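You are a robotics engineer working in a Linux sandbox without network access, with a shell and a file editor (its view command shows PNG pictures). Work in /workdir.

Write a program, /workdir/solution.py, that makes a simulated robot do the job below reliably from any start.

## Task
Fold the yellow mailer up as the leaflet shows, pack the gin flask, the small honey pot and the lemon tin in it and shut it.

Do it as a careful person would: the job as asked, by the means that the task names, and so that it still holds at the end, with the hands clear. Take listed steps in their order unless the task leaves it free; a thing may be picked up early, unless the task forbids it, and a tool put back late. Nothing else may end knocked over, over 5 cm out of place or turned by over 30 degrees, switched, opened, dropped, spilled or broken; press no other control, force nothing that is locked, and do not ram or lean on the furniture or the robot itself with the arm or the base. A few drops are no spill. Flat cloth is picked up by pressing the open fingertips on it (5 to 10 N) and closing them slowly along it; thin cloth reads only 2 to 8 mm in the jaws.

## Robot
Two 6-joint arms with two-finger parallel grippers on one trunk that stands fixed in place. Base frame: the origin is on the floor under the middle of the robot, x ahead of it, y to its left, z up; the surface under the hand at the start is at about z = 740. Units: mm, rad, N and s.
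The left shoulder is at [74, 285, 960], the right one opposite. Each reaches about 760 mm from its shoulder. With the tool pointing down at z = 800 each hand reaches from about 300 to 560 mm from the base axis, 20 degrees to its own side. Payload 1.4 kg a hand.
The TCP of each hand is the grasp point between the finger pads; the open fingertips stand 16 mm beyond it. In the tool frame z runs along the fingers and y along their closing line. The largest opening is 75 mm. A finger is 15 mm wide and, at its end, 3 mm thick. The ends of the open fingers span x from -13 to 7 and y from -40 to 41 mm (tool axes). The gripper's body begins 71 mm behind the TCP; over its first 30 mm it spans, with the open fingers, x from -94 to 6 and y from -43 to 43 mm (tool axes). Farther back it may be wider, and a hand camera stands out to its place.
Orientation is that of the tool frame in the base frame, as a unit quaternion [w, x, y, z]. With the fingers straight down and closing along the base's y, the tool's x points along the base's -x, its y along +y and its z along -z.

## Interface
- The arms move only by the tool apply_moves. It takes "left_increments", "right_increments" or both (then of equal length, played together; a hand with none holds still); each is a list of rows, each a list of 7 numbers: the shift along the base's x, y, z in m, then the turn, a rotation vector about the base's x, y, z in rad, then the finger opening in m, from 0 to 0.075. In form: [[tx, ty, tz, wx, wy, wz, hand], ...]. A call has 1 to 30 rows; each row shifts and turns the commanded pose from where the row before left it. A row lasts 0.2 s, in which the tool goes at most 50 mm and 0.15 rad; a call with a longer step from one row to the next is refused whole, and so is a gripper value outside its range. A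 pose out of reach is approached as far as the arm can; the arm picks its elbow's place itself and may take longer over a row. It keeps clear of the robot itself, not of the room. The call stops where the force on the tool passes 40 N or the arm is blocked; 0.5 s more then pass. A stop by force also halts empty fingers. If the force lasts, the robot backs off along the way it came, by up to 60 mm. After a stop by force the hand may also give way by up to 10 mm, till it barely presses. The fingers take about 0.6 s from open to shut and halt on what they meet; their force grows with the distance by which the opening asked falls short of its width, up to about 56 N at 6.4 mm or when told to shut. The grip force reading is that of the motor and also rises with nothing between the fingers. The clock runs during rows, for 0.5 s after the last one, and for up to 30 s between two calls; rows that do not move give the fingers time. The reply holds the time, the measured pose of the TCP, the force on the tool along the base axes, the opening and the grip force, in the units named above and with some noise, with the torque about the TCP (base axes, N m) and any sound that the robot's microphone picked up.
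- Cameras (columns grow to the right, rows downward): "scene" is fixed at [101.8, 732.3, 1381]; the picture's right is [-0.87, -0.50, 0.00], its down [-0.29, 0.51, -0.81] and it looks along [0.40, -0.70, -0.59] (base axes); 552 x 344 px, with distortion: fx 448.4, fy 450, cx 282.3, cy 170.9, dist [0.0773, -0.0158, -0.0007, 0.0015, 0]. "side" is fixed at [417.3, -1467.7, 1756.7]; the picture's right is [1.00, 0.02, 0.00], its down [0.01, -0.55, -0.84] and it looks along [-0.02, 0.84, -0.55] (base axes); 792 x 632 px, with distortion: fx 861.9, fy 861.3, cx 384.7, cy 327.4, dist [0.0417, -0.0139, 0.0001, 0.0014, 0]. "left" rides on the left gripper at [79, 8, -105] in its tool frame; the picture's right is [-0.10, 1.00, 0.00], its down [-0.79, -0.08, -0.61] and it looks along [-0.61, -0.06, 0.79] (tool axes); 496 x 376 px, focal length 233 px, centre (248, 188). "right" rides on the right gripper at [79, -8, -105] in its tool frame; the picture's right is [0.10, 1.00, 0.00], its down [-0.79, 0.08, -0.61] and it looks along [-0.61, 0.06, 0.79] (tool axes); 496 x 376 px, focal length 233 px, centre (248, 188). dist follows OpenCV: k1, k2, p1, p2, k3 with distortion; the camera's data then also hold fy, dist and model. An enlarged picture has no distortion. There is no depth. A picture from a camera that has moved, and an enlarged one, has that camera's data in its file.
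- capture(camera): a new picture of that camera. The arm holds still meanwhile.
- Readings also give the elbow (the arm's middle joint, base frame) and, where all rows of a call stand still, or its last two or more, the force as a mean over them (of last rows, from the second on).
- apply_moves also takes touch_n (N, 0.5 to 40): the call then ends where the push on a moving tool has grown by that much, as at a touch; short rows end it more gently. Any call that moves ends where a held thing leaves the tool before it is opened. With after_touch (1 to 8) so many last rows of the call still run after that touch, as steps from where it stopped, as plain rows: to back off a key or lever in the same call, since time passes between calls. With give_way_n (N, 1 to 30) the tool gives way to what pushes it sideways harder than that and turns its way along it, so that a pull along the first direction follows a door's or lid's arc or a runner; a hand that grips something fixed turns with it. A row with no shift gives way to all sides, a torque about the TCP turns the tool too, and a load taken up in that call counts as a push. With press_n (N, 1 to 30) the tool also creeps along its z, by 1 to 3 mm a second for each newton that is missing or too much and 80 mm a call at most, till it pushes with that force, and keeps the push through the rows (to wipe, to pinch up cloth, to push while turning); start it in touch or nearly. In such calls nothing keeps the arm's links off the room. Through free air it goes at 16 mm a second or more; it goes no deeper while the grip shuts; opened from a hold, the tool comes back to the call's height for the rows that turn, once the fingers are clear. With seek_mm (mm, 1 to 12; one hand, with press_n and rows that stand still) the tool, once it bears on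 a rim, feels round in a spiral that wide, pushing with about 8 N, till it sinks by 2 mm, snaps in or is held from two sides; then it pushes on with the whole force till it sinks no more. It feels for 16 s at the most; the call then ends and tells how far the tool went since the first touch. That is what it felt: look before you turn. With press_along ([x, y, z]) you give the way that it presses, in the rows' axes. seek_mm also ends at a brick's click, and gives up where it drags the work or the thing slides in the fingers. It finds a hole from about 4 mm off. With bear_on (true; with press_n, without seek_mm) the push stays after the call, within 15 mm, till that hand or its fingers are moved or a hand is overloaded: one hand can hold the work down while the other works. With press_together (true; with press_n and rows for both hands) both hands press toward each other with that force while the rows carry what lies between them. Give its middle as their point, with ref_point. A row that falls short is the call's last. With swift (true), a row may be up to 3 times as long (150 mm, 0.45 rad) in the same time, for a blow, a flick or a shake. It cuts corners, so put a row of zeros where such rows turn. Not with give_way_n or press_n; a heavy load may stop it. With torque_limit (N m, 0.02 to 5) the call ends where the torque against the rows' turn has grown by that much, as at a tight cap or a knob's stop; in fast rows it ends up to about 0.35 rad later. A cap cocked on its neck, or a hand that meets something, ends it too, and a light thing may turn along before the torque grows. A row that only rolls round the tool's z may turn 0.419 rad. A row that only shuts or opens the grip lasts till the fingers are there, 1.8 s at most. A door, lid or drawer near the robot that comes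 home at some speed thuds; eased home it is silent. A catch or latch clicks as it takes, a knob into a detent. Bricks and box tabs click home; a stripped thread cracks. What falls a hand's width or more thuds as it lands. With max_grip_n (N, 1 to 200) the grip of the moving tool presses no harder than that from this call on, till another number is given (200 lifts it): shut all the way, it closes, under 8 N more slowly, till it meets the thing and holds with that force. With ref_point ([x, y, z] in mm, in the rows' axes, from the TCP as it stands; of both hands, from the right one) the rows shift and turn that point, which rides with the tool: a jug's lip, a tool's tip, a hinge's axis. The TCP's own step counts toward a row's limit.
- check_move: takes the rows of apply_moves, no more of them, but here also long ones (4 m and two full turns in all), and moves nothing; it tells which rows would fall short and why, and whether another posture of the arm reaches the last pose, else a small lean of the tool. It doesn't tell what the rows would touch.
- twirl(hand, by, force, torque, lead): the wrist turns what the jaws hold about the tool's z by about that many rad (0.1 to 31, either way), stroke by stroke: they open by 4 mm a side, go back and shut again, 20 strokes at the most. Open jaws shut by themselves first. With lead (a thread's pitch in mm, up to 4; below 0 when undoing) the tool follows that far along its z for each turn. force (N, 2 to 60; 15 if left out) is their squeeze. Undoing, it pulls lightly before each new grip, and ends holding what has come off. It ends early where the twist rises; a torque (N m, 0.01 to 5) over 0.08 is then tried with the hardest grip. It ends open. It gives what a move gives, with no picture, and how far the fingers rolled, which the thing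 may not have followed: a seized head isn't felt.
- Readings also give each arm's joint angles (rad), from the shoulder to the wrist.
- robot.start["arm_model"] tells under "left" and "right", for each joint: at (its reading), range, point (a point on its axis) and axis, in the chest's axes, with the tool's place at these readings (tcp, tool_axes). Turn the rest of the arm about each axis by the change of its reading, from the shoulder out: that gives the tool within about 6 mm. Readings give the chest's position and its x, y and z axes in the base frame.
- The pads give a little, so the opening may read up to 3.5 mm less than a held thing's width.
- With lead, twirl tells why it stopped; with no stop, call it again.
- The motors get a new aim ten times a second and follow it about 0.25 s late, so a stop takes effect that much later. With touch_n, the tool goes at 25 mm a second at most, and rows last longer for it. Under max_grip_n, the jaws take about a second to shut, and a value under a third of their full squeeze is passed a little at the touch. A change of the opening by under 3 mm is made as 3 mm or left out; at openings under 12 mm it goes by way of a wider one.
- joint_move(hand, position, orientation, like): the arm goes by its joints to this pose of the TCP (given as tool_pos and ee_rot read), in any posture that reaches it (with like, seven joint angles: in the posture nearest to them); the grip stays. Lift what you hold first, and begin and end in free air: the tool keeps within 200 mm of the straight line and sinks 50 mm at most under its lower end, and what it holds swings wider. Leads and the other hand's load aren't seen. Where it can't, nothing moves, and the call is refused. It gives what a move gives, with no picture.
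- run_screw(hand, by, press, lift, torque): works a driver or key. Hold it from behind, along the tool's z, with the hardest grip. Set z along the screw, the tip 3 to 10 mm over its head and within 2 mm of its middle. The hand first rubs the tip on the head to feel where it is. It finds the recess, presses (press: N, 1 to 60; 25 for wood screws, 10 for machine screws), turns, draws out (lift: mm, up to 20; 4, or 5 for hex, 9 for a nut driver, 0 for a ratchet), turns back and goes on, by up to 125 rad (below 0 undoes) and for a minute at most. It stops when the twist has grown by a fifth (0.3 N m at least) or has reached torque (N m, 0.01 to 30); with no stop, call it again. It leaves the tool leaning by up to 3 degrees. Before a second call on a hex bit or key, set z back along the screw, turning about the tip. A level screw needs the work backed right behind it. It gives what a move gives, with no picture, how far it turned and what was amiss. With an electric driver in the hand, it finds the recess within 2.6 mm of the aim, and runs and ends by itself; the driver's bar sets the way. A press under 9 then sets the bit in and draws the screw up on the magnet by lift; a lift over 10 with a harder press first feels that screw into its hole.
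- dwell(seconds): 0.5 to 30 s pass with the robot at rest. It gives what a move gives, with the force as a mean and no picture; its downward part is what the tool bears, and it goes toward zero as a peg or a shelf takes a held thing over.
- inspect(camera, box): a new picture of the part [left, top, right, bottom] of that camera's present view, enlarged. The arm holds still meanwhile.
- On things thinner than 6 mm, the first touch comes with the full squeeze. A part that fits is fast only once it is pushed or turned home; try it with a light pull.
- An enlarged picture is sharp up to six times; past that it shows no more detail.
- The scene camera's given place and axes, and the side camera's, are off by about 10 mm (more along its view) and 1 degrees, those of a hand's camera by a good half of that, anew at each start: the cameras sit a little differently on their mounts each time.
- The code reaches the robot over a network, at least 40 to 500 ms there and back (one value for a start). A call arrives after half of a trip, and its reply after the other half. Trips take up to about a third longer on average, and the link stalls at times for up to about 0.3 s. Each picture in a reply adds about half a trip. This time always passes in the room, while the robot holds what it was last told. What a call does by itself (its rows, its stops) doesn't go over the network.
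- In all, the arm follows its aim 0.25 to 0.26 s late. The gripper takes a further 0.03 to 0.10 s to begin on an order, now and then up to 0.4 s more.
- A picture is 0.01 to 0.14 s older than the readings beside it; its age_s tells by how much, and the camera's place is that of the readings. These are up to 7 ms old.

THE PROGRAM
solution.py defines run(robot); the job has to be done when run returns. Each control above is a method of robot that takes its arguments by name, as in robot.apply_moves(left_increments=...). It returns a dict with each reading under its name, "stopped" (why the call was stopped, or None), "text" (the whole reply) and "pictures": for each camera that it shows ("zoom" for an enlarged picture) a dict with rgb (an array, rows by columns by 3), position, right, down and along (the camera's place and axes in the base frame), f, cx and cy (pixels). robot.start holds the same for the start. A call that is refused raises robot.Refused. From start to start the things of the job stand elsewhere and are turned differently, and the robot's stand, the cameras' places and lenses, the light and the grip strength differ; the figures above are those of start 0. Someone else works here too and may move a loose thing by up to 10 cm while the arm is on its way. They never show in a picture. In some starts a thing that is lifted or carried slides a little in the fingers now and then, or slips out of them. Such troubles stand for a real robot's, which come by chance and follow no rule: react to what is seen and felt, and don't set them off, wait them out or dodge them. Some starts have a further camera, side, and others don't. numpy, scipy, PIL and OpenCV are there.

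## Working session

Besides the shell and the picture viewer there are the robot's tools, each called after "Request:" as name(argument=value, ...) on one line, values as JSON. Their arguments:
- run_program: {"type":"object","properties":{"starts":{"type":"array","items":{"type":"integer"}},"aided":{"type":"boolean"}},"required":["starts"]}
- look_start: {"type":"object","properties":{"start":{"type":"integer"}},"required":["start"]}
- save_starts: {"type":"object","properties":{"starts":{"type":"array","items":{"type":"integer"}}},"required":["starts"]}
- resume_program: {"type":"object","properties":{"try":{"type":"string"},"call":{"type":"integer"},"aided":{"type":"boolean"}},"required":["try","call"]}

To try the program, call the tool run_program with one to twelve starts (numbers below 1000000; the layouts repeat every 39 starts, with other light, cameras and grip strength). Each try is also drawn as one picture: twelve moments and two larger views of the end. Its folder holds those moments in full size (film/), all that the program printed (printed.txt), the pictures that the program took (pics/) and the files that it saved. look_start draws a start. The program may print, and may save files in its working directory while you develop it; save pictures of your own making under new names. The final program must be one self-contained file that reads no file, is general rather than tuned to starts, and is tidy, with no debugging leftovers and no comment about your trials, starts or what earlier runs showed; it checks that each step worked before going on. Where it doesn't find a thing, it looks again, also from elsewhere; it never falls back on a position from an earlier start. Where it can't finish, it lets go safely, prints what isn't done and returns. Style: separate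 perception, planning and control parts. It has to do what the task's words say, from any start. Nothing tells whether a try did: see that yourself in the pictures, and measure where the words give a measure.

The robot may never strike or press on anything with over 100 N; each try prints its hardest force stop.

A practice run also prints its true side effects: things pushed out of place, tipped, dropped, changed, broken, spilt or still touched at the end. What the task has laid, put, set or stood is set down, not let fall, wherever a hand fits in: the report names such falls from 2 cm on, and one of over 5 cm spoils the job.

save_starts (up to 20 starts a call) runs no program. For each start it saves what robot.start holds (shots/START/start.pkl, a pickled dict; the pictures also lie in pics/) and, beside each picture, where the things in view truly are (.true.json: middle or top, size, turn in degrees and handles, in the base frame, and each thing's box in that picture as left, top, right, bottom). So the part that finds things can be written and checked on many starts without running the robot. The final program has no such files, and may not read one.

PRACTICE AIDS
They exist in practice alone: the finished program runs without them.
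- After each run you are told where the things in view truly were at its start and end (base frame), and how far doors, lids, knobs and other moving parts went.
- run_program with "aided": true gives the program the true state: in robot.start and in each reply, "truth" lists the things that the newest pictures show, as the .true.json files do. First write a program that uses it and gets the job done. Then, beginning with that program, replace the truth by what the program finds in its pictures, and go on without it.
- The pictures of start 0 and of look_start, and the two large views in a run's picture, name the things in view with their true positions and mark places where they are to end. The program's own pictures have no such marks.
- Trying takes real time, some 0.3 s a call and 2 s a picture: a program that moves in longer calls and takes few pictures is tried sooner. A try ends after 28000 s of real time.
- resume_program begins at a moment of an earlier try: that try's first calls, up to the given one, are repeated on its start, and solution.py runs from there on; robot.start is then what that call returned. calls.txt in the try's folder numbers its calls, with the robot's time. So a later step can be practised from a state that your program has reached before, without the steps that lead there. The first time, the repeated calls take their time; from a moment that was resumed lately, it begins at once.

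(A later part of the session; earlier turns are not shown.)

```bash
cd /workdir; cat src/60_control.py
```

```text
# ======================================================================================
# Control
# ======================================================================================

class Hand:
    """The state of one arm's control. Its soft joints are led by their friction and the wanted push."""
    STIFFNESS = vec(80, 80, 80, 12, 10, 10) * 1000
    FRICTION = vec(5, 11, 9, 7.5, 7, 5.5) / 1000

    def __init__(self, side, reading):
        self.arm, self.name = ARMS[side], NAMES[side]
        self.calibration = Calibration(self.arm)
        self.lag, self.bias, self.load = self.FRICTION.copy(), np.zeros(6), None
        self.read(reading)
        self.reset(self.width)

    def read(self, reading):
        self.joints = np.array(reading[self.name + '_joint angles'])[Arm.JOINTS]
        self.width = reading[self.name + '_width']
        self.push = np.array(reading[self.name + '_contact_force'])

    def true_joints(self):
        return self.joints + self.calibration.offsets(self.joints) - Calibration.PLAY * self.slack

    def reset(self, width):
        """Take up the arm where it is, as the robot does after a stop."""
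        self.command, self.slack, self.bias = self.joints.copy(), np.zeros(6), np.zeros(6)
        self.rebase(width)

    def rebase(self, width):
        self.q = self.true_joints()
        self.goal = Goal(*self.arm.pose(self.q), width, NO_FORCE)

    def tip(self, at=NO_FORCE):
        place, turn = self.arm.pose(self.true_joints())
        return place + turn @ at

    def give(self, direction, at):
        """How many mm the hand gives way per newton along a direction."""
        levers = self.arm.levers(self.q, self.goal.place + self.goal.turn @ at)
        return ((levers @ direction) ** 2 / self.STIFFNESS).sum()

    def commands(self, path, forces):
        """Joint commands that make the arm follow these true joint angles and push with these forces."""
        slack, slacks = self.slack, []
        for step in np.diff(np.vstack([self.q, path]), axis=0):
            slack = np.clip(slack + step / 0.002, -1, 1)
            slacks.append(slack)
        torque = (self.arm.levers(path) @ forces[..., None])[..., 0]
        readings = path - self.calibration.offsets(path - self.calibration.offsets(path))
        return readings + (self.lag + Calibration.PLAY) * slacks + self.bias + torque / self.STIFFNESS, slack

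    def adapt(self):
        """Learn friction and sag from where a free move ended."""
        error = np.clip(self.command - self.joints - self.lag * self.slack - self.bias, -0.012, 0.012)
        self.lag = np.clip(self.lag + 0.07 * error * self.slack, 0.3 * self.FRICTION, 2.2 * self.FRICTION)
        self.bias = self.bias + 0.07 * error


class Rig:
    """Moves the two hands along checked paths and takes pictures with their cameras."""
    ROOM, GAP, SPARE = -0.01, -2, 0

    def __init__(self, robot):
        self.robot, self.world, self.heard = robot, World(), ''
        self.hands = {side: Hand(side, robot.start) for side in NAMES}

    def hull(self, side):
        hand = self.hands[side]
        return hand.arm.spheres(hand.q, hand.goal.width)

    def move(self, goals, step=25, hold=0, free=False, **options):
        """Lead the hands through their waypoints, side by side; free says that nothing is touched."""
        goals = {side: way if isinstance(way, list) else [way] for side, way in goals.items()}
        last = {side: self.hands[side].goal for side in goals}
        rows = {side: [] for side in goals}
        for k in range(max(map(len, goals.values()))):
            ahead = {side: way[min(k, len(way) - 1)].after(last[side]) for side, way in goals.items()}
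            twist = {side: vector_of(ahead[side].turn @ last[side].turn.T) for side in goals}
            count = max(max(norm(ahead[side].place - last[side].place) / step, norm(twist[side]) / 0.11,
                            norm(ahead[side].force - last[side].force) / 5, 1) for side in goals)
            share = np.linspace(0, 1, int(np.ceil(count)) + 1)[1:]
            for side, (a, b) in ((side, (last[side], ahead[side])) for side in goals):
                rows[side].append((a.place + share[:, None] * (b.place - a.place),
                                   spin(unit(twist[side]), share * norm(twist[side])) @ a.turn,
                                   np.full(len(share), b.width), a.force + share[:, None] * (b.force - a.force)))
            last = ahead
        plans = {}
        for side, parts in rows.items():
            places, turns, widths, forces = (np.concatenate(part) for part in zip(*parts))
            path, room = ARMS[side].solve(places, turns)
            if room.min() < self.ROOM and room[room.argmin():].min() < room[0] - 1e-3 or room[-1] < self.ROOM:
                raise Infeasible(f'the {NAMES[side]} hand cannot reach')
            plans[side] = path, widths, forces
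        self.check(plans)
        self.play(plans, last, hold, free, options)

    def check(self, plans):
        hulls = {side: ARMS[side].spheres(*plans[side][:2]) if side in plans else self.hull(side) for side in NAMES}
        gaps = {'the other arm': arm_gap(hulls[RIGHT], hulls[LEFT]) - 4}
        for side, (path, _, forces) in plans.items():
            commands = self.hands[side].commands(path, forces)[0]
            gaps[f'the robot with its {NAMES[side]} hand'] = body_gap(ARMS[side], commands) - self.SPARE
            gaps[f'the counter with its {NAMES[side]} hand'] = counter_gap(hulls[side]) - self.SPARE
            gaps[f'a fixture with its {NAMES[side]} hand'] = clearance(hulls[side], RADII, self.world.fixtures) - 6 - self.SPARE
        for what, gap in gaps.items():
            if gap.min() < min(self.GAP, gap[0] - 1) or gap[-1] < min(self.GAP, gap[0]):
                raise Infeasible('a move would meet ' + what)

    def router(self, side, width, but=None):
        hand = self.hands[side]
        return Router(hand.arm, hand.calibration.offsets(hand.q), width, self.world.solids(but=but), self.hull(-side), hand.load)

    def travel(self, side, goal, but=None):
        """Bring a hand to a pose through free air, round whatever is in the way."""
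        hand = self.hands[side]
        goal = replace(goal, force=NO_FORCE).after(hand.goal)
        end, room = hand.arm.solve(goal.place, goal.turn)
        router = self.router(side, goal.width, but)
        self.require(room > self.ROOM, f'the {hand.name} hand cannot reach', Infeasible)
        self.require(router.gaps(end) > self.GAP - 4, f'the {hand.name} hand has no room', Infeasible)
        stops = self.route(router, hand.q, end)
        if stops is None:
            raise Infeasible(f'the {hand.name} hand finds no free way')
        path = np.vstack([router.line(a, b)[1:] for a, b in zip([hand.q] + stops, stops)])
        self.play({side: (path, np.full(len(path), goal.width), np.zeros((len(path), 3)))}, {side: goal}, 0, True, {})

    def route(self, router, start, end):
        return router.route(start, end)

    def play(self, plans, goals, hold, free, options):
        """Turn joint paths into rows and send them."""
        commands, slacks, rows = {}, {}, []
        for side, (path, widths, forces) in plans.items():
            hand = self.hands[side]
            commands[side], slacks[side] = hand.commands(path, forces)
            places, turns = hand.arm.pose(np.vstack([hand.command, commands[side]]))
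            shifts = np.diff(places - TIP * turns[..., 2], axis=0) / 1000
            twists = vector_of(turns[1:] @ np.swapaxes(turns[:-1], 1, 2))
            rows.append(np.column_stack([shifts, twists, np.clip(widths, 0, OPEN) / 1000]))
        rows = np.stack(rows, 1)
        parts = np.maximum(norm(rows[..., :3]) / 0.049, norm(rows[..., 3:6]) / 0.148).max(1).astype(int) + 1
        rows[..., :6] /= parts[:, None, None]
        rows = np.concatenate([np.repeat(rows, parts, 0)] + [rows[-1:] * np.eye(7)[6]] * hold)
        for first in range(0, len(rows), 30):
            increments = {NAMES[side] + '_increments': rows[first:first + 30, k].tolist() for k, side in enumerate(plans)}
            trouble = self.send(increments, options)
            if trouble:
                return self.interrupted(trouble, goals)
        for side, hand in ((side, self.hands[side]) for side in plans):
            hand.command, hand.slack, hand.q, hand.goal = commands[side][-1], slacks[side], plans[side][0][-1], goals[side]
            if free:
                hand.adapt()

    def send(self, increments, options):
        """Send rows; tells what cut them short, if anything did."""
        try:
            reply = self.robot.apply_moves(**increments, **options)
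        except self.robot.Refused as refusal:
            return f'refused: {refusal}'
        for hand in self.hands.values():
            hand.read(reply)
        self.heard += ' '.join(line for line in reply['text'].split('\n') if line.startswith('heard'))
        return reply['stopped'] or ('a row fell short' if 'short by' in reply['text'] else None)

    def interrupted(self, trouble, goals):
        """After a stop both arms are taken up anew; card that snaps out of the jaws is no reason to give up."""
        wanted = {side: goals.get(side, hand.goal) for side, hand in self.hands.items()}
        for side, hand in self.hands.items():
            hand.reset(wanted[side].width)
        if 'held thing' not in trouble or any(hand.load is not None for hand in self.hands.values()):
            raise Setback(trouble)
        self.move(wanted, step=8)

    def settle(self, side, tolerance=1.8):
        """Repeat the last free waypoint until the hand stands on it."""
        hand = self.hands[side]
        for _ in range(3):
            error = norm(hand.tip() - hand.goal.place)
            if error < tolerance:
                return
            if error > 25:
                raise Setback(f'the {hand.name} hand is held up')
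            hand.q = hand.true_joints()
            self.move({side: Goal()}, free=True)

    def view(self, side, picture=None):
        """What a hand's camera sees now."""
        hand, other = self.hands[side], self.hands[-side]
        picture = picture or self.robot.capture(camera=hand.name)['pictures'][hand.name]
        q = other.true_joints()
        joints = other.arm.chain(q)[2]
        limbs = np.vstack([np.linspace(joints[k], joints[k + 1], 7) for k in (1, 2)])
        hull = np.vstack([other.arm.spheres(q, other.width), limbs]), np.r_[RADII, np.full(len(limbs), 45)]
        return View(picture, hand.calibration, hand.slack, hand.width, hull)

    def look(self, sides, shift=3., **unsure):
        """Bring what is known of the mailer up to date; unsure gives the creases that may be far off."""
        mailer = self.world.mailer
        fit = Fit(mailer, {**doubts(mailer, shift), **unsure}, [self.view(side) for side in sides])
        self.require(fit.quality > 0.35 or fit.expected < 25, 'the mailer is not as expected')
        self.world.mailer = fit.mailer

    def expect(self, mailer):
        self.world.mailer = mailer

    def confirm(self, condition):
        return condition

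    def require(self, condition, complaint, kind=Setback):
        if not (condition if kind is Infeasible else self.confirm(condition)):
            raise kind(complaint)

    def spot(self, side, name):
        """Look closely at a thing that a hand is about to take."""
        thing, colours = self.world.things.pop(name), Colours(self.view(side), self.world)
        found = polish(thing, [colours])
        self.require(colours.match(found)[0] > 0.35, f'the {name} is not where it was')
        self.world.things[name] = found

    def keep_clear(self, side, goals, blocks, fingers=True):
        """Make sure that at these waypoints the arm touches none of the blocks, with its fingers or apart from them."""
        arm, goals = ARMS[side], [goal.after(self.hands[side].goal) for goal in goals]
        q, _ = arm.solve(np.array([goal.place for goal in goals]), np.array([goal.turn for goal in goals]))
        parts = fingers | ~FINGER
        gaps = clearance(arm.spheres(q, [goal.width for goal in goals])[:, parts], RADII[parts], blocks)
        self.require(gaps.min() > self.GAP + self.SPARE / 3, 'the hand has no room', Infeasible)


class Rehearsal(Rig):
    """Goes through a skill without moving, to learn whether it can be done and what room it takes."""

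    def __init__(self, rig, pose=None, things=False):
        mailer = rig.world.mailer if pose is None else rig.world.mailer.at(*pose)
        self.world = replace(rig.world, mailer=copy.deepcopy(mailer), things=copy.deepcopy(rig.world.things) if things else {})
        self.hands, self.heard, self.trace = {side: copy.copy(hand) for side, hand in rig.hands.items()}, '', []
        self.ROOM, self.SPARE = (0.035, 3) if pose is None else (0.07, 10)
        self.expect(self.world.mailer)
        for side, hand in self.hands.items() if pose is not None else ():
            hand.goal = resting(side)
            hand.q = hand.arm.solve(hand.goal.place, hand.goal.turn)[0]

    def passes(self, skill):
        try:
            skill(self)
        except Infeasible:
            return False
        return True

    def swept(self):
        """Spheres round all that came low over the counter: x, y, z, radius."""
        parts = [np.insert(part.rim(), 3, 8, 1) if isinstance(part, Mailer) else part for part in self.trace]
        spheres = np.vstack(parts)
        return spheres[spheres[:, 2] - spheres[:, 3] < TABLE + 60]

    def route(self, router, start, end):
        return [end]

    def travel(self, side, goal, but=None):
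        count = len(self.trace)
        super().travel(side, goal, but)
        self.trace[count] = self.trace[count][-len(RADII):]

    def play(self, plans, goals, hold, free, options):
        for side, (path, widths, _) in plans.items():
            hand = self.hands[side]
            hand.q, hand.goal = path[-1], goals[side]
            centres = hand.arm.spheres(path, widths).reshape(-1, 3)
            self.trace.append(np.column_stack([centres, np.tile(RADII, len(path))]))

    def expect(self, mailer):
        self.world.mailer = mailer
        self.trace.append(mailer)

    def settle(self, side, tolerance=None):
        pass

    def look(self, sides, shift=None, **unsure):
        pass

    def spot(self, side, name):
        pass

    def confirm(self, condition):
        return True


class Stance:
    """One hand at one end of the mailer.

    Skills are written in the mailer's frame, for its right end. A stance mirrors them to the
    left end, and with flip from front to back.
    """

    def __init__(self, rig, side, end=None, flip=1):
        self.rig, self.side, self.end, self.flip, self.hand = rig, side, end or side, flip, rig.hands[side]
        self.handed = vec(1, self.end * flip, 1)

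    @property
    def frame(self):
        return self.rig.world.mailer.turn * [self.end, self.flip, 1]

    @property
    def now(self):
        """The hand's last waypoint."""
        goal, frame = self.hand.goal, self.frame
        return Goal((goal.place - self.rig.world.mailer.centre) @ frame, frame.T @ goal.turn * self.handed, goal.width)

    def lag(self):
        """How far the hand is from its last waypoint."""
        return norm(self.hand.goal.place - self.hand.tip())

    def outward(self, goal):
        """A waypoint of this stance in the base frame."""
        frame, centre = self.frame, self.rig.world.mailer.centre
        maps = dict(place=lambda v: centre + frame @ v, turn=lambda v: frame @ v * self.handed,
                    force=lambda v: frame @ v, at=lambda v: v * self.handed)
        return replace(goal, **{key: f(getattr(goal, key)) for key, f in maps.items() if getattr(goal, key) is not None})

    def crease(self, name):
        if self.flip < 0:
            name = name.replace('front', 'back') if 'front' in name else name.replace('back', 'front')
        return name if name in PANELS else name + ENDS[self.end]

    def angle(self, name):
        return self.rig.world.mailer.angles[self.crease(name)]

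    def expect(self, angles):
        self.rig.expect(self.rig.world.mailer.bent({self.crease(name): angle for name, angle in angles.items()}))

    def look(self, unsure=(), shift=3.):
        self.rig.look([self.side], shift, **{self.crease(name): doubt for name, doubt in dict(unsure).items()})

    def move(self, *goals, **options):
        self.rig.move({self.side: [self.outward(goal) for goal in goals]}, **options)

    def travel(self, goal):
        self.rig.travel(self.side, self.outward(goal))

    def approach(self, aim, unsure=(), shift=3., exact=True):
        """Travel to the waypoint that aim() gives and look; if exact, stand where it then is."""
        self.travel(aim())
        self.look(unsure, shift)
        if exact:
            self.move(aim(), free=True)
            self.rig.settle(self.side)

    def pinch(self, low, high, what):
        """Shut the fingers and make sure by their opening that they hold something."""
        self.move(Goal(width=0), hold=3, max_grip_n=200)
        self.rig.require(low < self.hand.width < high, f'the fingers missed {what}')

    def release(self, width, distance):
        self.move(Goal(width=width, force=NO_FORCE), hold=2)
        self.move(self.now.back(distance))

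    def follow(self, steps, force=0., most=16.):
        """Push through waypoints, each with its direction, as hard as it takes to keep up with them."""
        for goal, direction in steps:
            self.move(replace(goal, force=force * direction), step=6)
            at = NO_FORCE if goal.at is None else goal.at * self.handed
            lag = (self.outward(goal).place - self.hand.tip(at)) @ self.frame @ direction
            force = np.clip(force + 0.8 * lag / self.hand.give(self.frame @ direction, at), 0, most)
        return force


def together(rig, moves, **options):
    """Move both hands at once; moves gives the waypoints for each stance."""
    rig.move({stance.side: [stance.outward(goal) for goal in goals] for stance, goals in moves.items()}, **options)
```

```bash
cd /workdir; cat src/50_plan.py src/30_mailer.py
```

```text
# ======================================================================================
# Planning: what stands where, and free ways between
# ======================================================================================

@dataclass
class World:
    """All that is known about the counter."""
    mailer: Mailer = None
    things: dict = field(default_factory=dict)
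    fixtures: list = field(default_factory=list)
    counter: tuple = (150., 900., -700., 700.)
    done: set = field(default_factory=set)

    def on_counter(self, points, margin):
        front, back, right, left = self.counter
        x, y = points[..., 0], points[..., 1]
        return (x > front + margin) & (x < back - margin) & (y > right + margin) & (y < left - margin)

    def solids(self, mailer=True, but=None):
        blocks = self.fixtures + [thing.block() for name, thing in self.things.items() if name != but]
        return blocks + (self.mailer.blocks() if mailer and self.mailer else [])


def clearance(centres, radii, blocks):
    """For each set of spheres, the gap to the nearest block."""
    if not blocks:
        return np.full(centres.shape[:-2], 1e3)
    turns = np.array([block.turn for block in blocks], 'f4')
    origins = np.array([block.centre @ block.turn for block in blocks], 'f4').ravel()
    halves = np.array([block.half for block in blocks], 'f4').ravel()
    local = centres.reshape(-1, 3).astype('f4') @ np.hstack(turns) - origins
    outside = np.maximum(np.abs(local) - halves, 0).reshape(*centres.shape[:-1], -1, 3)
    return (np.sqrt(np.einsum('...i,...i', outside, outside).min(-1)) - radii).min(-1)


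def arm_gap(a, b):
    """The gap between the hulls of the two arms."""
    squares = (a * a).sum(-1)[..., :, None] + (b * b).sum(-1)[..., None, :] - 2 * a @ np.swapaxes(b, -1, -2)
    return (np.sqrt(np.maximum(squares, 0)) - RADII[:, None] - RADII).min((-1, -2))


def body_gap(arm, q):
    """At these joint readings, the hand's gap to the zones round trunk and shoulder that the robot keeps it out of."""
    place, turn = arm.pose(q)
    centres, radii = place[..., None, :] + arm.guard[:, :3] @ np.swapaxes(turn, -1, -2), arm.guard[:, 3]
    column = (norm(centres[..., :2] - arm.foot[:2]) - radii).min(-1) - 88
    return np.minimum(column, clearance(centres, radii, [GUARDED]) - 5)


def counter_gap(centres):
    """How far all of a hand but its fingers is above the counter."""
    return (centres[..., ~FINGER, 2] - RADII[~FINGER]).min(-1) - TABLE - 2


class Router:
    """Finds a way for one arm, straight in its joints or over a few stops, that touches nothing."""
    MARGIN = 14

    def __init__(self, arm, offsets, width, blocks, other, load=None):
        self.arm, self.offsets, self.width, self.blocks, self.other, self.load = arm, offsets, width, blocks, other, load

    def gaps(self, q):
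        centres = self.arm.spheres(q, self.width)
        gap = np.minimum(clearance(centres, RADII, self.blocks), (centres[..., 2] - RADII).min(-1) - TABLE)
        if self.load is not None:
            place, turn = self.arm.pose(q)
            carried = place[..., None, :] + self.load[:, :3] @ np.swapaxes(turn, -1, -2)
            gap = np.minimum(gap, clearance(carried, self.load[:, 3], self.blocks))
            gap = np.minimum(gap, (carried[..., 2] - self.load[:, 3]).min(-1) - TABLE)
        return np.minimum(gap, np.minimum(body_gap(self.arm, q - self.offsets), arm_gap(centres, self.other) - 8) + 6)

    def line(self, a, b):
        count = int(np.abs(b - a) @ vec(420, 450, 350, 230, 190, 90) / 26) + 1
        return a + (b - a) * np.linspace(0, 1, count + 1)[:, None]

    def route(self, start, end):
        """Joint angles from start to end, or None."""
        ends = np.array([start, end])
        places, turns = self.arm.pose(ends)
        tight = self.gaps(ends)

        def free(a, b):
            q = self.line(a, b)
            away = norm(self.arm.pose(q)[0][:, None] - places)
            return (self.gaps(q) >= np.minimum(self.MARGIN, (tight - 2 + 0.15 * away).min(1))).all()

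        if free(start, end):
            return [end]
        exits = []
        for q, place, turn, forward in zip(ends, places, turns, (True, False)):
            shifts = [h * Z for h in (50, 110, 180)] + [h * Z - d * turn[:, 2] for d, h in ((60, 0), (60, 70), (110, 0))]
            stops, room = self.arm.solve(place + np.array(shifts), np.array([turn] * len(shifts)))
            exits.append([q] + [stop for stop in stops[room > 0.02] if (free(q, stop) if forward else free(stop, q))])
        pairs = sorted(itertools.product(*exits), key=lambda p: norm(p[0] - start) + norm(p[1] - p[0]) + norm(end - p[1]))
        for a, b in pairs[1:14]:
            if free(a, b):
                return [a, b, end]
        random = np.random.default_rng(0)
        stops = (start + end) / 2 + random.normal(size=(120, 6)) * vec(0.35, 0.35, 0.35, 0.4, 0.35, 0.4)
        stops = stops[self.arm.solve(*self.arm.pose(stops))[1] > 0.05]
        stops = stops[self.gaps(stops) > 2 * self.MARGIN]
        for stop in sorted(stops, key=lambda q: norm(q - start) + norm(q - end))[:12]:
            a = next((q for q in exits[0] if free(q, stop)), None)
            b = None if a is None else next((q for q in exits[1] if free(stop, q)), None)
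            if b is not None:
                return [a, stop, b, end]
        return None


def viewpoints(arm, target, turns, distances):
    """Hand poses whose camera sees the target in the free upper part of its picture."""
    turns = np.array([turn for turn in turns for _ in distances])
    reach = np.tile(distances, len(turns) // len(distances))[:, None]
    places = target - reach * (turns @ unit(vec(-0.4, 0, 1))) - turns @ arm.camera[0]
    return places, turns

def attitudes(side, yaw, pitch):
    """Hand orientations to look from, those nearest to the given one first."""
    triples = itertools.product((0, 30, -30, 50, 70, 90, -60), (10, 25, 40, -10), (0, 25, -25))
    triples = sorted(triples, key=lambda t: abs(t[0] - yaw) + 1.5 * abs(t[1] - pitch) + 1.5 * abs(t[2]))
    return [tool(side * yaw, pitch, side * roll) for yaw, pitch, roll in triples]


# ======================================================================================
# Planning: where to lay the mailer and the things
# ======================================================================================

def pose_gap(a, b):
    """How far apart two poses of the mailer are, roughly in mm at its rim."""
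    return norm(a[..., :2] - b[..., :2]) + 3 * np.abs(wrap(a[..., 2] - b[..., 2]))


def pose_line(a, b):
    """Poses that lead from a to b."""
    change = np.r_[b[:2] - a[:2], wrap(b[2] - a[2])]
    return a + change * np.linspace(0, 1, int(pose_gap(a, b) / 22) + 2)[1:, None]


def placed(points, poses):
    """Points of the mailer's frame, at each of these poses."""
    return points @ np.swapaxes(about(Z, poses[:, 2]), 1, 2) + (poses * [1, 1, 0] + (TABLE + CARD / 2) * Z)[:, None]


def pose_room(world, poses):
    """The room that the mailer, folded as it is, has at each pose: to the fixtures and on the counter."""
    corners = np.vstack([np.vstack([o, (o + np.roll(o, 1, 0)) / 2]) for o in world.mailer.at(0, 0, 0).outlines()])
    rim = placed(corners - (TABLE + CARD / 2) * Z, poses)
    support = placed(PANELS['base'][3], poses)[..., 0].min(1) - world.counter[0] + 25
    return np.minimum(clearance(rim, 0, world.fixtures + [TRUNK]), support)


def poses_near(world, wanted):
    """The poses at which the mailer has room, those nearest to the wanted one first."""
    offsets = np.array(list(itertools.product(range(-60, 101, 20), range(-200, 121, 25), range(-40, 41, 10))), float)
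    poses = wanted + offsets
    poses = poses[np.argsort(pose_gap(poses, wanted) + 0.5 * np.abs(offsets[:, 0]))]
    for chunk in np.array_split(poses, 16):
        yield from chunk[pose_room(world, chunk) > 14]


def slides(world, target):
    """Ways to slide the mailer to a pose without meeting a fixture, as arrays of poses; the shortest first."""
    start = world.mailer.pose
    least = min(6, pose_room(world, start[None])[0] - 1)
    middle = pose_line(start, target)
    middle = middle[len(middle) // 2]
    stops = [middle + offset for offset in itertools.product(range(-120, 81, 40), range(-160, 161, 40), (-30, 0, 30))]
    stops += [np.r_[start[:2], target[2]], np.r_[target[:2], start[2]]]
    stops.sort(key=lambda stop: pose_gap(start, stop) + pose_gap(stop, target))
    for legs in [[target]] + [[stop, target] for stop in stops]:
        poses = np.vstack([pose_line(a, b) for a, b in zip([start] + legs, legs)])
        if pose_room(world, poses).min() >= least:
            yield poses


def grasp_of(thing, yaw, pitch):
    """The hand round a thing; for the flask, yaw counts from the way its cap points."""
    flask = thing.name == 'flask'
    middle = thing.foot + about(Z, thing.yaw) @ vec(-7 * flask, 0, thing.size[2] / 2 + 1)
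    return Goal(middle, tool(yaw + thing.yaw * flask, pitch), min(OPEN, thing.size[1] + 24), at=-6 * Z)


def grips_of(name, side, pitches):
    yaws = (0, 180) if name == 'flask' else side * vec(15, 45, -15, 75, -45, 105)
    return [(yaw, pitch) for pitch in pitches for yaw in yaws]


def load_of(thing, hand):
    """Spheres round a held thing, in the frame of the hand that has this pose."""
    block = replace(thing.block(), half=thing.size / 2 - 8)
    corners = block.corners()
    return np.insert((np.vstack([corners, (corners[:4] + corners[4:]) / 2]) - hand.place) @ hand.turn, 3, 8, 1)


def room_for(thing, swept):
    """The gap between a thing and some spheres."""
    return (thing.block().distance(swept[:, :3]) - swept[:, 3]).min(initial=1e3)


def parking_places(world, thing, swept, busy):
    """Free places for a thing, clear of the swept spheres and best well away from the busy point."""
    spots = np.array([(x, y, TABLE) for x in range(230, 600, 25) for y in range(-550, 551, 25)], float)
    spots = spots[world.on_counter(spots, 30 + thing.size[0] / 2)]
    radius = norm(thing.size[:2]) / 2
    spots = spots[clearance(spots[:, None] + 15 * Z, radius, world.solids(but=thing.name)) > 35]
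    cost = norm(spots - thing.foot) + np.abs(spots[:, 0] - 380) + 4 * np.maximum(370 - norm(spots[:, :2] - busy), 0)
    for spot in spots[np.argsort(cost)]:
        if (norm(swept[:, :2] - spot[:2]) - swept[:, 3]).min(initial=1e3) > radius + 20:
            yield spot


# ======================================================================================
# Planning: hand poses on the mailer, in its frame and for its right end
# ======================================================================================

@dataclass
class Goal:
    """A waypoint of a hand; what is left out stays. at is the point of the hand that goes to place."""
    place: np.ndarray = None
    turn: np.ndarray = None
    width: float = None
    force: np.ndarray = None
    at: np.ndarray = None

    def __post_init__(self):
        for name in ('place', 'force', 'at'):
            if getattr(self, name) is not None:
                setattr(self, name, np.asarray(getattr(self, name), float))

    def after(self, last):
        """This waypoint in full, for the point between the fingertips."""
        turn = last.turn if self.turn is None else self.turn
        place = last.place if self.place is None else self.place - (0 if self.at is None else turn @ self.at)
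        return Goal(place, turn, last.width if self.width is None else self.width,
                    last.force if self.force is None else self.force)

    def moved(self, shift, **changes):
        return replace(self, place=self.place + shift, **changes)

    def back(self, distance, **changes):
        """The same waypoint, drawn back along the fingers."""
        return self.moved(-distance * self.turn[:, 2], **changes)

    def swung(self, point, axis, degrees, **changes):
        turn = about(axis, degrees)
        return replace(self, place=point + turn @ (self.place - point), turn=turn @ self.turn, **changes)


NO_FORCE = np.zeros(3)


def resting(side):
    return Goal((320, -300 * side, 950), tool(0, 10), OPEN, NO_FORCE)


def facing(yaw=0, pitch=0, roll=0):
    """As tool, for a hand that faces the lid."""
    return tool(yaw + 90, pitch, roll)


def leaning(pitch, roll):
    return about(Y, roll) @ facing(0, pitch)


def on_panel(name, angles, point, along, camera, **rest):
    """Fingertips at a point of a panel's flat coordinates, with the fingers and the camera in its plane."""
    turn, origin = folded(name, angles)
    return Goal(origin + turn @ vec(*point), turn @ axes(vec(*along, 0), vec(*camera, 0)), **rest)


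def outside_of(name, angles, point, gap=CARD / 2):
    """A point just off a panel's outer face, and the direction that folds the panel further."""
    turn, origin = folded(name, angles)
    return origin + turn @ vec(*point, -gap), turn[:, 2]


def round_crease(crease, y, angle, radius, inward=0., onward=0., gap=0., **rest):
    """A fingertip on an arc about a crease along y, pushing toward the crease and along the arc."""
    out, ahead = vec(cos(angle), 0, sin(angle)), vec(-sin(angle), 0, cos(angle))
    return Goal(vec(crease, y, 0) + radius * out - gap * ahead, force=onward * ahead - inward * out, **rest)


def on_ear(wall, rise, fold, pitch, along=26, up=24):
    """A pinch on the upright ear of the front (-1) or back (1) wall, which has risen by some degrees."""
    place = (90 + up * cos(fold), wall * (54 + along * cos(rise) - up * sin(rise)), along * sin(rise) + up * cos(rise))
    return Goal(place, facing(0, pitch), 30, at=-2 * Z)


def on_front_wall(rise, slant, width=None):
    """A pinch on the front wall's free edge, with the hand slanted toward the wall's end."""
    return on_panel('front', {'front': rise}, (55, -96, 0), (-sin(slant), cos(slant)), (1, 0), width=width)


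def on_inner_wall(outer, top, inner, radius, gap=CARD / 2):
    return outside_of('innerR', {'outerR': outer, 'topR': top, 'innerR': inner}, (158.2 + radius, 0), gap)


def outer_tip_at(place, roll, width, **rest):
    """The outer finger's lowest corner at a place beside the middle of a side wall."""
    return Goal(np.asarray(place) - 4 * Y, leaning(35, roll), width, at=(5, -width / 2, 0), **rest)


def astride_wall(outer, inner, **rest):
    """The outer fingertip at one place and the inner one at another."""
    span = inner - np.asarray(outer)
    return outer_tip_at(outer, bearing(-span[0], span[2]), norm(span), **rest)


# ======================================================================================
# Models: the mailer and the things that go in it
# ======================================================================================

CARD = 3.0
ENDS = {RIGHT: 'R', LEFT: 'L'}


def mailer_panels():
    """Each panel of the flat blank: parent, point and axis of its crease, and outline.

    The mailer's frame lies in the middle of its base, x toward the right wall, y toward the lid.
    """
    def whole(half):
        return half + [(-x, y) for x, y in half[::-1]]

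    ear = [(90, 57.4), (136, 57.4), (139, 60.8), (139, 93), (114.5, 108), (90, 109.3)]
    wing = [(82, 114), (92, 117), (102.5, 125.3), (129.6, 158.3), (129.6, 192.7), (82, 209.6)]
    tuck = [(76.6, 216.7), (76.6, 249), (75, 256.5), (70.7, 263), (64.2, 267.3), (56.6, 268.8)]
    panels = {
        'base': (None, (0, 0), (1, 0), whole([(93.3, -54), (93.3, 54)])),
        'front': ('base', (0, -54), (-1, 0), whole([(90, -54), (90, -111.2), (10.5, -111.2), (7.4, -103.8), (1, -100.7)])),
        'back': ('base', (0, 54), (1, 0), whole([(90, 54), (90, 112)])),
        'lid': ('back', (0, 112), (1, 0), whole([(82, 112), (82, 216.7)])),
        'tuck': ('lid', (0, 216.7), (1, 0), whole(tuck))}
    for side, end in ENDS.items():
        for name, parent, crease, outline in (
                ('front ear', 'front', 90, [(x, -y) for x, y in ear]),
                ('back ear', 'back', 90, ear),
                ('outer', 'base', 93.3, [(93.3, -55.2), (151.3, -55.2), (151.3, 55.2), (93.3, 55.2)]),
                ('top', 'outer' + end, 151.3, [(151.3, -51.2), (158.2, -51), (158.2, 51), (151.3, 51.2)]),
                ('inner', 'top' + end, 158.2, [(158.2, -51), (213, -48.3), (213, 48.3), (158.2, 51)]),
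                ('wing', 'lid', 82, wing)):
            panels[name + end] = (parent, (side * crease, 0), (0, -side), [(side * x, y) for x, y in outline])
    return {name: (parent, vec(*point, 0), vec(*axis, 0), np.array([(x, y, 0.) for x, y in outline]))
            for name, (parent, point, axis, outline) in panels.items()}


PANELS = mailer_panels()
CREASES = list(PANELS)[1:]
EARS = [name for name in CREASES if 'ear' in name]


def panel_grid(outline):
    """Points spread evenly over a panel."""
    cells = itertools.product(*(np.arange(a + 6, b, 22) for a, b in zip(outline.min(0)[:2], outline.max(0)[:2])))
    return np.array([(*cell, 0) for cell in cells if cv2.pointPolygonTest(outline[:, :2].astype('f4'), cell, False) > 0])


GRIDS = {name: panel_grid(panel[3]) for name, panel in PANELS.items()}


def lineage(name):
    """The panel and all that it hangs on, down to the base."""
    return [] if name == 'base' else [name] + lineage(PANELS[name][0])


def folded(name, angles):
    """Axes and origin, in the mailer's frame, of a panel's flat coordinates at these crease angles."""
    parent, point, axis, _ = PANELS[name]
    if parent is None:
        return np.eye(3), np.zeros(3)
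    turn, origin = folded(parent, angles)
    fold = about(axis, angles.get(name, 0))
    return turn @ fold, origin + turn @ (point - fold @ point)


@dataclass
class Mailer:
    """Where the mailer lies and how far each crease is folded."""
    x: float
    y: float
    yaw: float
    angles: dict = field(default_factory=lambda: dict.fromkeys(CREASES, 0.))

    @property
    def centre(self):
        return vec(self.x, self.y, TABLE + CARD / 2)

    @property
    def turn(self):
        return about(Z, self.yaw)

    @property
    def pose(self):
        return vec(self.x, self.y, self.yaw)

    def at(self, x, y, yaw):
        return Mailer(x, y, yaw, dict(self.angles))

    def bent(self, angles):
        return Mailer(self.x, self.y, self.yaw, {**self.angles, **angles})

    def local(self, points):
        return (points - self.centre) @ self.turn

    def frames(self):
        """Axes and origin of every panel's flat coordinates in the base frame."""
        frames = {'base': (self.turn, self.centre)}
        for name in CREASES:
            parent, point, axis, _ = PANELS[name]
            turn, origin = frames[parent]
            fold = about(axis, self.angles[name])
            frames[name] = turn @ fold, origin + turn @ (point - fold @ point)
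        return frames

    def outlines(self):
        return [PANELS[name][3] @ turn.T + origin for name, (turn, origin) in self.frames().items()]

    def grid(self):
        return np.vstack([GRIDS[name] @ turn.T + origin for name, (turn, origin) in self.frames().items()])

    def rim(self):
        """Points round all panels, for keeping the card clear of other things."""
        return np.vstack([np.vstack([o, (o + np.roll(o, 1, 0)) / 2]) for o in self.outlines()] + [self.grid()])

    def blocks(self):
        blocks = []
        for name, (turn, origin) in self.frames().items():
            low, high = PANELS[name][3].min(0), PANELS[name][3].max(0)
            blocks.append(Block(name, origin + turn @ (low + high) / 2, (high - low + CARD * Z) / 2, turn))
        return blocks


SIZES = {'flask': vec(108, 54, 23), 'pot': vec(41, 41, 33), 'tin': vec(52, 52, 19)}


@dataclass
class Thing:
    """One of the things to pack, by the middle of its foot; the flask's cap points along its yaw."""
    name: str
    x: float
    y: float
    yaw: float = 0.
    floor: float = TABLE

    @property
    def foot(self):
        return vec(self.x, self.y, self.floor)

    @property
    def size(self):
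        return SIZES[self.name]

    def block(self):
        return Block(self.name, self.foot + self.size[2] / 2 * Z, self.size / 2, about(Z, self.yaw))


def leaflet_block(x, y, yaw, width=420):
    """The leaning leaflet and its prop, by the corner on the counter at the robot's right."""
    turn = about(Z, yaw) @ about(Y, 36)
    half = vec(70, width / 2, 165)
    return Block('leaflet', vec(x, y, TABLE) + turn @ half, half, turn)
```

```bash
cd /workdir; cat src/70_survey.py src/72_things.py src/74_flat.py src/90_job.py src/42_track.py
```

```text
# ======================================================================================
# Skills: looking round
# ======================================================================================

def rest(rig, side):
    rig.travel(side, resting(side))


def sweep_counter(rig, yaw=0):
    """Views that together cover the whole counter."""
    views = []
    for side in (LEFT, RIGHT):
        for place, pitch in (((290, 250, 930), -14), ((340, 270, 1000), 26)):
            with contextlib.suppress(Infeasible):
                rig.travel(side, Goal(vec(*place) * [1, -side, 1], tool(side * yaw, pitch), OPEN))
                views.append(rig.view(side))
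    return views


def circle_blank(rig, side):
    """Views of the flat blank from postures as unlike each other as can be."""
    arm, views = ARMS[side], []
    places, turns = viewpoints(arm, rig.world.mailer.centre, attitudes(side, 0, 15), (230, 300))
    q, room = arm.solve(places, turns)
    clear = (places + turns @ arm.camera[0])[:, 0] > TRUNK.half[0] - 40
    q = q[(room > 0.12) & clear & (rig.router(side, OPEN).gaps(q) > 30)]
    stops = [rig.hands[side].q]
    for _ in range(7 * bool(len(q))):
        stops.append(q[norm(q[:, None] - stops).min(1).argmax()])
    del stops[0]
    while stops:
        stop = stops.pop(int(norm(stops - rig.hands[side].q).argmin()))
        with contextlib.suppress(Infeasible):
            rig.travel(side, Goal(*arm.pose(stop), (OPEN, 40)[len(views) % 2]))
            views.append(rig.view(side))
    rest(rig, side)
    return views


def survey(rig):
    """Find the blank, calibrate both arms on it, and find all else on the counter."""
    world = rig.world
    world.fixtures = [leaflet_block(410, -60, 0, 900), Block('unseen', vec(500, 0, TABLE), vec(400, 900, 50))]
    first = [rig.view(side, rig.robot.start['pictures'][name]) for side, name in NAMES.items()]
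    for yaw in (0, 20, -20):
        wide, first = first + sweep_counter(rig, yaw), []
        world.mailer, _ = search_mailer(Mailer(400, 0, 0), wide, (220, 260, 180))
        mailer = calibrate(world.mailer, wide + circle_blank(rig, LEFT) + circle_blank(rig, RIGHT))
        if mailer:
            break
    rig.require(mailer, 'the flat mailer was not found')
    for hand in rig.hands.values():
        hand.rebase(OPEN)
    world.mailer, world.counter = mailer, find_counter(wide)
    leaflet = find_leaflet(mailer, wide) or find_leaflet(mailer, sweep_counter(rig, -20))
    world.fixtures = [Block('wall', vec(world.counter[1] + 100, 0, TABLE), vec(100, 1000, 600))] + [leaflet] * bool(leaflet)
    world.things = find_things(SIZES, wide, world)
    seek_things(rig)


def seek_things(rig):
    """Look all over the counter for the things whose place is not known."""
    world = rig.world
    for yaw in (0, 25, -25):
        missing = [name for name in SIZES if name not in world.things and name not in world.done]
        if missing:
            world.things.update(find_things(missing, sweep_counter(rig, yaw), world))


def step_back(rig, side):
    """Bring a hand to its own side of the mailer, where it sees all of it."""
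    arm, centre = ARMS[side], rig.world.mailer.centre
    places, turns = viewpoints(arm, centre + 20 * Z, attitudes(side, 62, 25), (400, 440))
    q, room = arm.solve(places, turns)
    aside = (side * (centre[1] - places[:, 1]) > 130) & ((places + turns @ arm.camera[0])[:, 0] > TRUNK.half[0] - 30)
    for k in np.flatnonzero((room > 0.1) & aside & (rig.router(side, OPEN).gaps(q) > 30))[:4]:
        with contextlib.suppress(Infeasible):
            return rig.travel(side, Goal(places[k], turns[k], OPEN))
    rest(rig, side)


def take_stock(rig):
    """Step back with both hands and see how the mailer and the things stand."""
    world = rig.world
    try:
        step_back(rig, RIGHT)
        step_back(rig, LEFT)
    except Infeasible:
        step_back(rig, LEFT)
        step_back(rig, RIGHT)
    views = [rig.view(side) for side in NAMES]
    for view in views:
        view.discount(world.solids(mailer=False))
    fit = reconstruct(world.mailer, views)
    world.mailer = fit.mailer
    colours = [Colours(view, world) for view in views]
    gone = [name for name, thing in world.things.items() if name not in world.done and any(c.misses(thing) for c in colours)]
    for name in gone:
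        del world.things[name]
    seek_things(rig)


# ======================================================================================
# Skills: handling the things
# ======================================================================================

GRIP_FORCE = {'flask': 35, 'pot': 22, 'tin': 22}


def pick(rig, side, name, yaw, pitch):
    """Take a thing from the counter and lift it a little."""
    world, hand = rig.world, rig.hands[side]
    rig.travel(side, grasp_of(world.things[name], yaw, pitch).back(65))
    rig.spot(side, name)
    thing = world.things[name]
    grasp = grasp_of(thing, yaw, pitch)
    rig.move({side: grasp.back(32)}, free=True)
    rig.settle(side)
    rig.keep_clear(side, [grasp.back(distance) for distance in (24, 12, 0)], world.solids(but=name))
    rig.move({side: grasp}, step=12)
    rig.move({side: Goal(width=0)}, hold=5, max_grip_n=GRIP_FORCE[name])
    rig.require(abs(hand.width + 1 - thing.size[1]) < 4.5, f'the fingers missed the {name}')
    hand.load = load_of(thing, hand.goal)
    rig.move({side: hand.goal.moved(20 * Z)}, step=10)


def let_down(rig, side, goal, thing, width):
    """Lower the held thing by the last few millimetres and open the fingers."""
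    rig.move({side: goal}, step=5, hold=1)
    rig.hands[side].load = None
    rig.world.things[thing.name] = thing
    rig.move({side: Goal(width=width)}, hold=3)


def park(rig, side, name, grip, target, yaw):
    """Set a thing down at another place on the counter, keeping it low on the way."""
    pick(rig, side, name, *grip)
    grasp = replace(grasp_of(target, yaw, grip[1]), width=0)
    rig.travel(side, grasp.moved(20 * Z), name)
    rig.settle(side, 3)
    let_down(rig, side, grasp, target, min(OPEN, target.size[1] + 20))
    rig.move({side: rig.hands[side].goal.back(55)})


# ======================================================================================
# Skills: creasing the flat blank and sliding it
# ======================================================================================

WALLS = {-1: 'front', 1: 'back'}


def press_base(holder, yaw, pitch):
    holder.approach(lambda: Goal((45, 5, 45), facing(yaw, pitch), 70), shift=5, exact=False)
    holder.move(Goal((45, 5, 4)), Goal(force=-20 * Z), step=20)


def lift_off(holder):
    holder.move(Goal(force=NO_FORCE), Goal(holder.now.place + 45 * Z))


def scoop(worker, name, crease, reach, y, pitch, arc, push):
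    """Catch a panel's free edge on the pad of the outer finger and raise it along an arc of angles."""
    turn, at, edge = facing(0, pitch, 12), vec(5 * (pitch > 3), -18, 0), crease + reach
    worker.approach(lambda: Goal((edge + 9, y, 30 + 0.5 * worker.angle(name)), turn, 36, at=at), exact=False)
    start = worker.angle(name)
    if start < 5:
        worker.move(Goal((edge + 6, y, 7), at=at), free=True)
        worker.rig.settle(worker.side)
        worker.rig.require(worker.rig.world.on_counter(worker.hand.goal.place, 15), 'no counter under the finger', Infeasible)
        worker.move(Goal((edge + 6, y, -1), at=at), Goal(force=-6 * Z), Goal((edge, y, -1), at=at, force=(-6, 0, -6)),
                    Goal(force=(-6, 0, -3)), Goal(force=(-6, 0, 0)), step=3)
    else:
        low = max(start - 12, 1)
        worker.move(round_crease(crease, y, low, reach + 12, at=at), round_crease(crease, y, low, reach - 2, at=at), step=6)
    inward = 6 if start < 5 else 2
    worker.move(*[round_crease(crease, y, angle, reach, inward, min(angle / 12, push), at=at)
                  for angle in arc if angle > start - 8 or angle == arc[-1]], step=2)
    return at


def crease_ear(rig, side, end, flip, wall, pitch, brace=(90, 35)):
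    """Fold an ear right over, so that it springs back to stand upright."""
    worker, holder = Stance(rig, side, end, flip), Stance(rig, -side, -end, flip)
    name, y = WALLS[wall] + ' ear', 78 * wall
    press_base(holder, *brace)
    at = scoop(worker, name, 90, 49, y, pitch, (2, 5, 8, 12, 16, 20, 26, 32, 40, 50, 60), 1.5)
    over = [(66, 44, 3), (75, 39, 0)] + [(angle, 38, 0) for angle in (90, 105, 120, 135, 150, 165, 178)]
    worker.move(*[round_crease(90, y, angle, radius, inward, 2, 1.5, at=at) for angle, radius, inward in over], step=7)
    worker.move(round_crease(90, y, 179, 38, 0, 7, 1.5, at=at), hold=1)
    worker.move(*[round_crease(90, y, angle, 40, 0, max(0, angle - 90) / 45, 1.5, at=at) for angle in range(165, 70, -15)],
                round_crease(90, y, 75, 70, at=at), step=10)
    worker.expect({name: 95})
    lift_off(holder)


def crease_flap(rig, side, pitch):
    """Bend a side flap's inner wall up, so that a finger gets under it later."""
    worker, holder = Stance(rig, side), Stance(rig, -side)
    press_base(holder, 90, 35)
    at = scoop(worker, 'top', 155, 58, 0, pitch, (2, 5, 8, 12, 16, 22, 32, 44, 56, 68, 78), 1.5)
    worker.move(Goal(force=NO_FORCE), round_crease(155, 0, 45, 80, at=at))
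    worker.expect({'top': 16})
    lift_off(holder)


def pinch_ear(stance, wall, pitch, **where):
    name = WALLS[wall]

    def aim():
        return on_ear(wall, stance.angle(name), stance.angle(name + ' ear'), pitch, **where)

    stance.approach(lambda: aim().back(42))
    stance.move(aim(), step=12)
    stance.pinch(0.8, 5.5, 'an ear')
    stance.expect({name + ' ear': 90})


def drag(stance, poses):
    """Slide the mailer, which the hand holds, through these poses."""
    rig, target = stance.rig, poses[-1]
    for _ in range(2):
        grip, goals = stance.now, []
        for pose in poses:
            rig.expect(rig.world.mailer.at(*pose))
            goals.append(stance.outward(grip))
        rig.move({stance.side: [goal.moved(1.5 * Z) for goal in goals[:-1]] + goals[-1:]}, step=14)
        stance.look(shift=8)
        if pose_gap(rig.world.mailer.pose, target) < 9:
            break
        poses = pose_line(rig.world.mailer.pose, target)


def slide_by_ear(rig, side, end, flip, wall, pitch, poses):
    stance = Stance(rig, side, end, flip)
    rest(rig, -side)
    pinch_ear(stance, wall, pitch)
    drag(stance, poses)
    stance.release(28, 50)


# ======================================================================================
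# The job
# ======================================================================================

@dataclass
class Work:
    """A step of the job: the ways to do it, the mailer's best pose for it, and how near to that is near enough."""
    name: str
    ways: list
    pose: tuple
    slack: float = 30.
    makeshifts: object = ()


def is_locked(mailer, end):
    return all(mailer.angles[name + ENDS[end]] > 70 for name in ('outer', 'top', 'inner'))


def first_ear_ways():
    """Every way to crease an ear, for a blank that lies askew."""
    braces = list(itertools.product((90, 45, 0, 135, -45, 180, -90, -135), (35, 15)))
    for brace, pitch, flip, wall, side, end in itertools.product(braces, (0, 15, 30), (1, -1), (-1, 1), NAMES, ENDS):
        yield partial(crease_ear, side=side, end=end, flip=flip, wall=wall, pitch=pitch, brace=brace)


def next_work(world):
    """The first step that the mailer's state still calls for, or None."""
    mailer, angles, square = world.mailer, world.mailer.angles, (410, 0, -90)
    locked = [end for end in ENDS if is_locked(mailer, end)]
    if not locked:
        ears = [partial(crease_ear, side=end, end=end, flip=1, wall=wall, pitch=pitch)
                for pitch in (0, 15) for end in ENDS for wall in (-1, 1)
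                if angles[f'{WALLS[wall]} ear{ENDS[end]}'] < 72 and abs(angles[WALLS[wall]]) < 12]
        flaps = [partial(crease_flap, side=end, pitch=pitch) for pitch in (0, 15) for end in ENDS
                 if sum(angles[name + ENDS[end]] for name in ('outer', 'top', 'inner')) < 10]
        if len(ears) == 8:
            return Work('crease the first ear', ears, square, makeshifts=first_ear_ways())
        if ears or flaps:
            return Work('crease the ears and flaps', ears + flaps, square, 60)
        if angles['front'] < 33:
            return Work('crease the front wall', [partial(crease_front_wall, side=side, strokes=strokes)
                                                  for strokes in FRONT_STROKES for side in (LEFT, RIGHT)], square)
        return Work('lock the first side', [partial(lock_first_side, side=side, strokes=strokes, slant=slant)
                                            for slant in (25, 42) for strokes in BACK_STROKES for side in NAMES], square)
    if len(locked) == 1:
        return Work('lock the second side', [partial(lock_second_side, side=-locked[0])], square)
    return None


def handles(mailer):
    """The ways to take hold of the mailer and slide it, the plainest first."""
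    sides = [(side, end) for end in ENDS for side in (end, -end)]
    sides.sort(key=lambda pair: -pair[0] * pair[1] * sin(-mailer.yaw))
    if any(is_locked(mailer, end) for end in ENDS):
        return [partial(slide_by_side, side=side, end=end, pitch=pitch)
                for pitch in (35, 20) for side, end in sides if is_locked(mailer, end)]
    ears = [(side, end, wall) for wall in sorted(WALLS, key=lambda wall: mailer.angles[WALLS[wall]] > 12)
            for side, end in sides if mailer.angles[f'{WALLS[wall]} ear{ENDS[end]}'] > 72]
    return [partial(slide_by_ear, side=side, end=end, flip=flip, wall=wall * flip, pitch=pitch)
            for flip in (1, -1) for pitch in (10, 30, -10) for side, end, wall in ears]


def first_feasible(rig, ways, pose=None, things=False):
    return next((way for way in ways if Rehearsal(rig, pose, things).passes(way)), None)


def plan_slide(rig, target):
    """A slide that takes the mailer to the target, or at least a good part of the way."""
    paths = list(itertools.islice(slides(rig.world, target), 4))
    cuts = [poses[:int(np.ceil(share * len(poses)))] for share in (1, 0.7, 0.45, 0.25) for poses in paths]
    return first_feasible(rig, (partial(handle, poses=poses) for poses in cuts for handle in handles(rig.world.mailer)
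                                if pose_gap(rig.world.mailer.pose, poses[-1]) > 8))


def plan_work(rig, work):
    """The work itself if it can be done where the mailer lies, or else a slide to where it can."""
    world, wanted, dead_ends = rig.world, vec(*work.pose), 0
    here = first_feasible(rig, work.ways)
    for target in poses_near(world, wanted) if handles(world.mailer) else ():
        if dead_ends > 2 or here and pose_gap(world.mailer.pose, wanted) < pose_gap(target, wanted) + work.slack:
            break
        if first_feasible(rig, work.ways, target):
            slide = plan_slide(rig, target)
            if slide:
                return slide
            dead_ends += 1
    skill = here or first_feasible(rig, work.makeshifts)
    rig.require(skill, f'no way was found to {work.name}', Infeasible)
    return skill


def plan_parking(rig, name, swept):
    """A way to set a thing down clear of the swept spheres, where it is easy to take again."""
    world, thing = rig.world, rig.world.things[name]
    for side in sorted(NAMES, key=lambda side: side * thing.y):
        grips = [grip for grip in grips_of(name, side, (10, 0, 25, 40, 50))
                 if Rehearsal(rig, things=True).passes(partial(pick, side=side, name=name, yaw=grip[0], pitch=grip[1]))]
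        for spot in itertools.islice(parking_places(world, thing, swept, vec(410, 0)), 40 * bool(grips)):
            for grip, heading in itertools.product(grips[:3], side * vec(15, 50, -20)):
                flask = name == 'flask'
                target = Thing(name, *spot[:2], heading - grip[0] * flask)
                way = partial(park, side=side, name=name, grip=grip, target=target, yaw=grip[0] if flask else heading)
                handy = grasp_of(target, way.keywords['yaw'], 5).after(rig.hands[side].goal)
                if ARMS[side].solve(handy.place, handy.turn)[1] > 0.15 and Rehearsal(rig, things=True).passes(way):
                    return way
    return None


def plan(rig, work):
    """The next skill to run: first of all, whatever stands in the way of the work is set aside."""
    skill, rehearsal = plan_work(rig, work), Rehearsal(rig)
    rehearsal.passes(skill)
    swept = rehearsal.swept()
    blocking = [name for name, thing in rig.world.things.items() if name not in rig.world.done and room_for(thing, swept) < 8]
    return next(filter(None, (plan_parking(rig, name, swept) for name in blocking)), skill)


def let_go(rig):
    """Open both hands where they are, without pushing, and draw them back."""
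    for side, hand in rig.hands.items():
        with contextlib.suppress(Setback):
            hand.load = None
            hand.reset(hand.width)
            rig.move({side: Goal(width=min(OPEN, hand.width + 14))}, hold=3, max_grip_n=200)
            if hand.goal.place[2] < TABLE + 240:
                rig.move({side: hand.goal.back(50)}, step=12)


def run(robot):
    rig, setbacks = Rig(robot), 0
    survey(rig)
    for _ in range(70):
        work = next_work(rig.world)
        if work is None or setbacks > 8:
            break
        try:
            plan(rig, work)(rig)
        except Setback as setback:
            print(f'Setback while trying to {work.name}: {setback}.')
            setbacks += 1
            let_go(rig)
        take_stock(rig)

# ======================================================================================
# Perception: following the mailer as it is folded
# ======================================================================================

def doubts(mailer, shift=3., crease=3.):
    """How far the pose and the folded creases may be from where they are thought to be."""
    return dict(x=shift, y=shift, yaw=shift / 2, **{name: crease for name, angle in mailer.angles.items() if abs(angle) > 3})


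def explained(mailer, options, views):
    """For each set of crease angles, how much yellow (mm2) it explains, less the rest that it would cover."""
    moved = np.array([any(name in lineage(panel) for name in options[0]) for panel in PANELS])
    shapes = [list(itertools.compress(mailer.bent(option).outlines(), moved)) for option in options]
    still = list(itertools.compress(mailer.outlines(), ~moved))
    total = np.zeros(len(options))
    for view in views:
        evidence = view.evidence * (1 - view.silhouette(still)) * (view.depth(mailer.centre) / view.focal) ** 2
        total += [evidence[view.silhouette(shape) > 0].sum() for shape in shapes]
    return total


def rethink(mailer, views):
    """Refold, crease by crease, whatever the views clearly show to stand otherwise."""
    def best(options):
        changes = np.array([max(abs(angle - mailer.angles[name]) for name, angle in option.items()) for option in options])
        return mailer.bent(options[np.argmax(explained(mailer, options, views) - np.minimum(15 * changes, 150) - 2 * changes)])

    for name in CREASES:
        if name.startswith('outer'):
            chain = [name, 'top' + name[-1], 'inner' + name[-1]]
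            shapes = [[mailer.angles[link] for link in chain], (0, 0, 0), (0, 16, 0), (45, 45, 0), (50, 55, 57), (90, 90, 90)]
            mailer = best([dict(zip(chain, shape)) for shape in shapes])
        most = 110 if 'ear' in name or 'wing' in name else 95
        mailer = best([{name: angle} for angle in (mailer.angles[name], *range(0, most + 1, 9))])
    return mailer


def reconstruct(mailer, views):
    """The mailer's pose and all its creases, from views of the whole of it; gives the fit."""
    fit = Fit(mailer, doubts(mailer, 7, 7), views, wobble=2)
    if fit.quality < 0.55:
        moved, _ = search_mailer(mailer, views, (130, 130, 45))
        fit = max(fit, Fit(moved, doubts(moved, 7, 7), views, wobble=2), key=lambda each: each.found)
    for _ in range(2):
        refolded = rethink(fit.mailer, views)
        if refolded.angles == fit.mailer.angles:
            break
        fit = Fit(refolded, doubts(refolded, 4, 5), views, wobble=2)
    return fit
```

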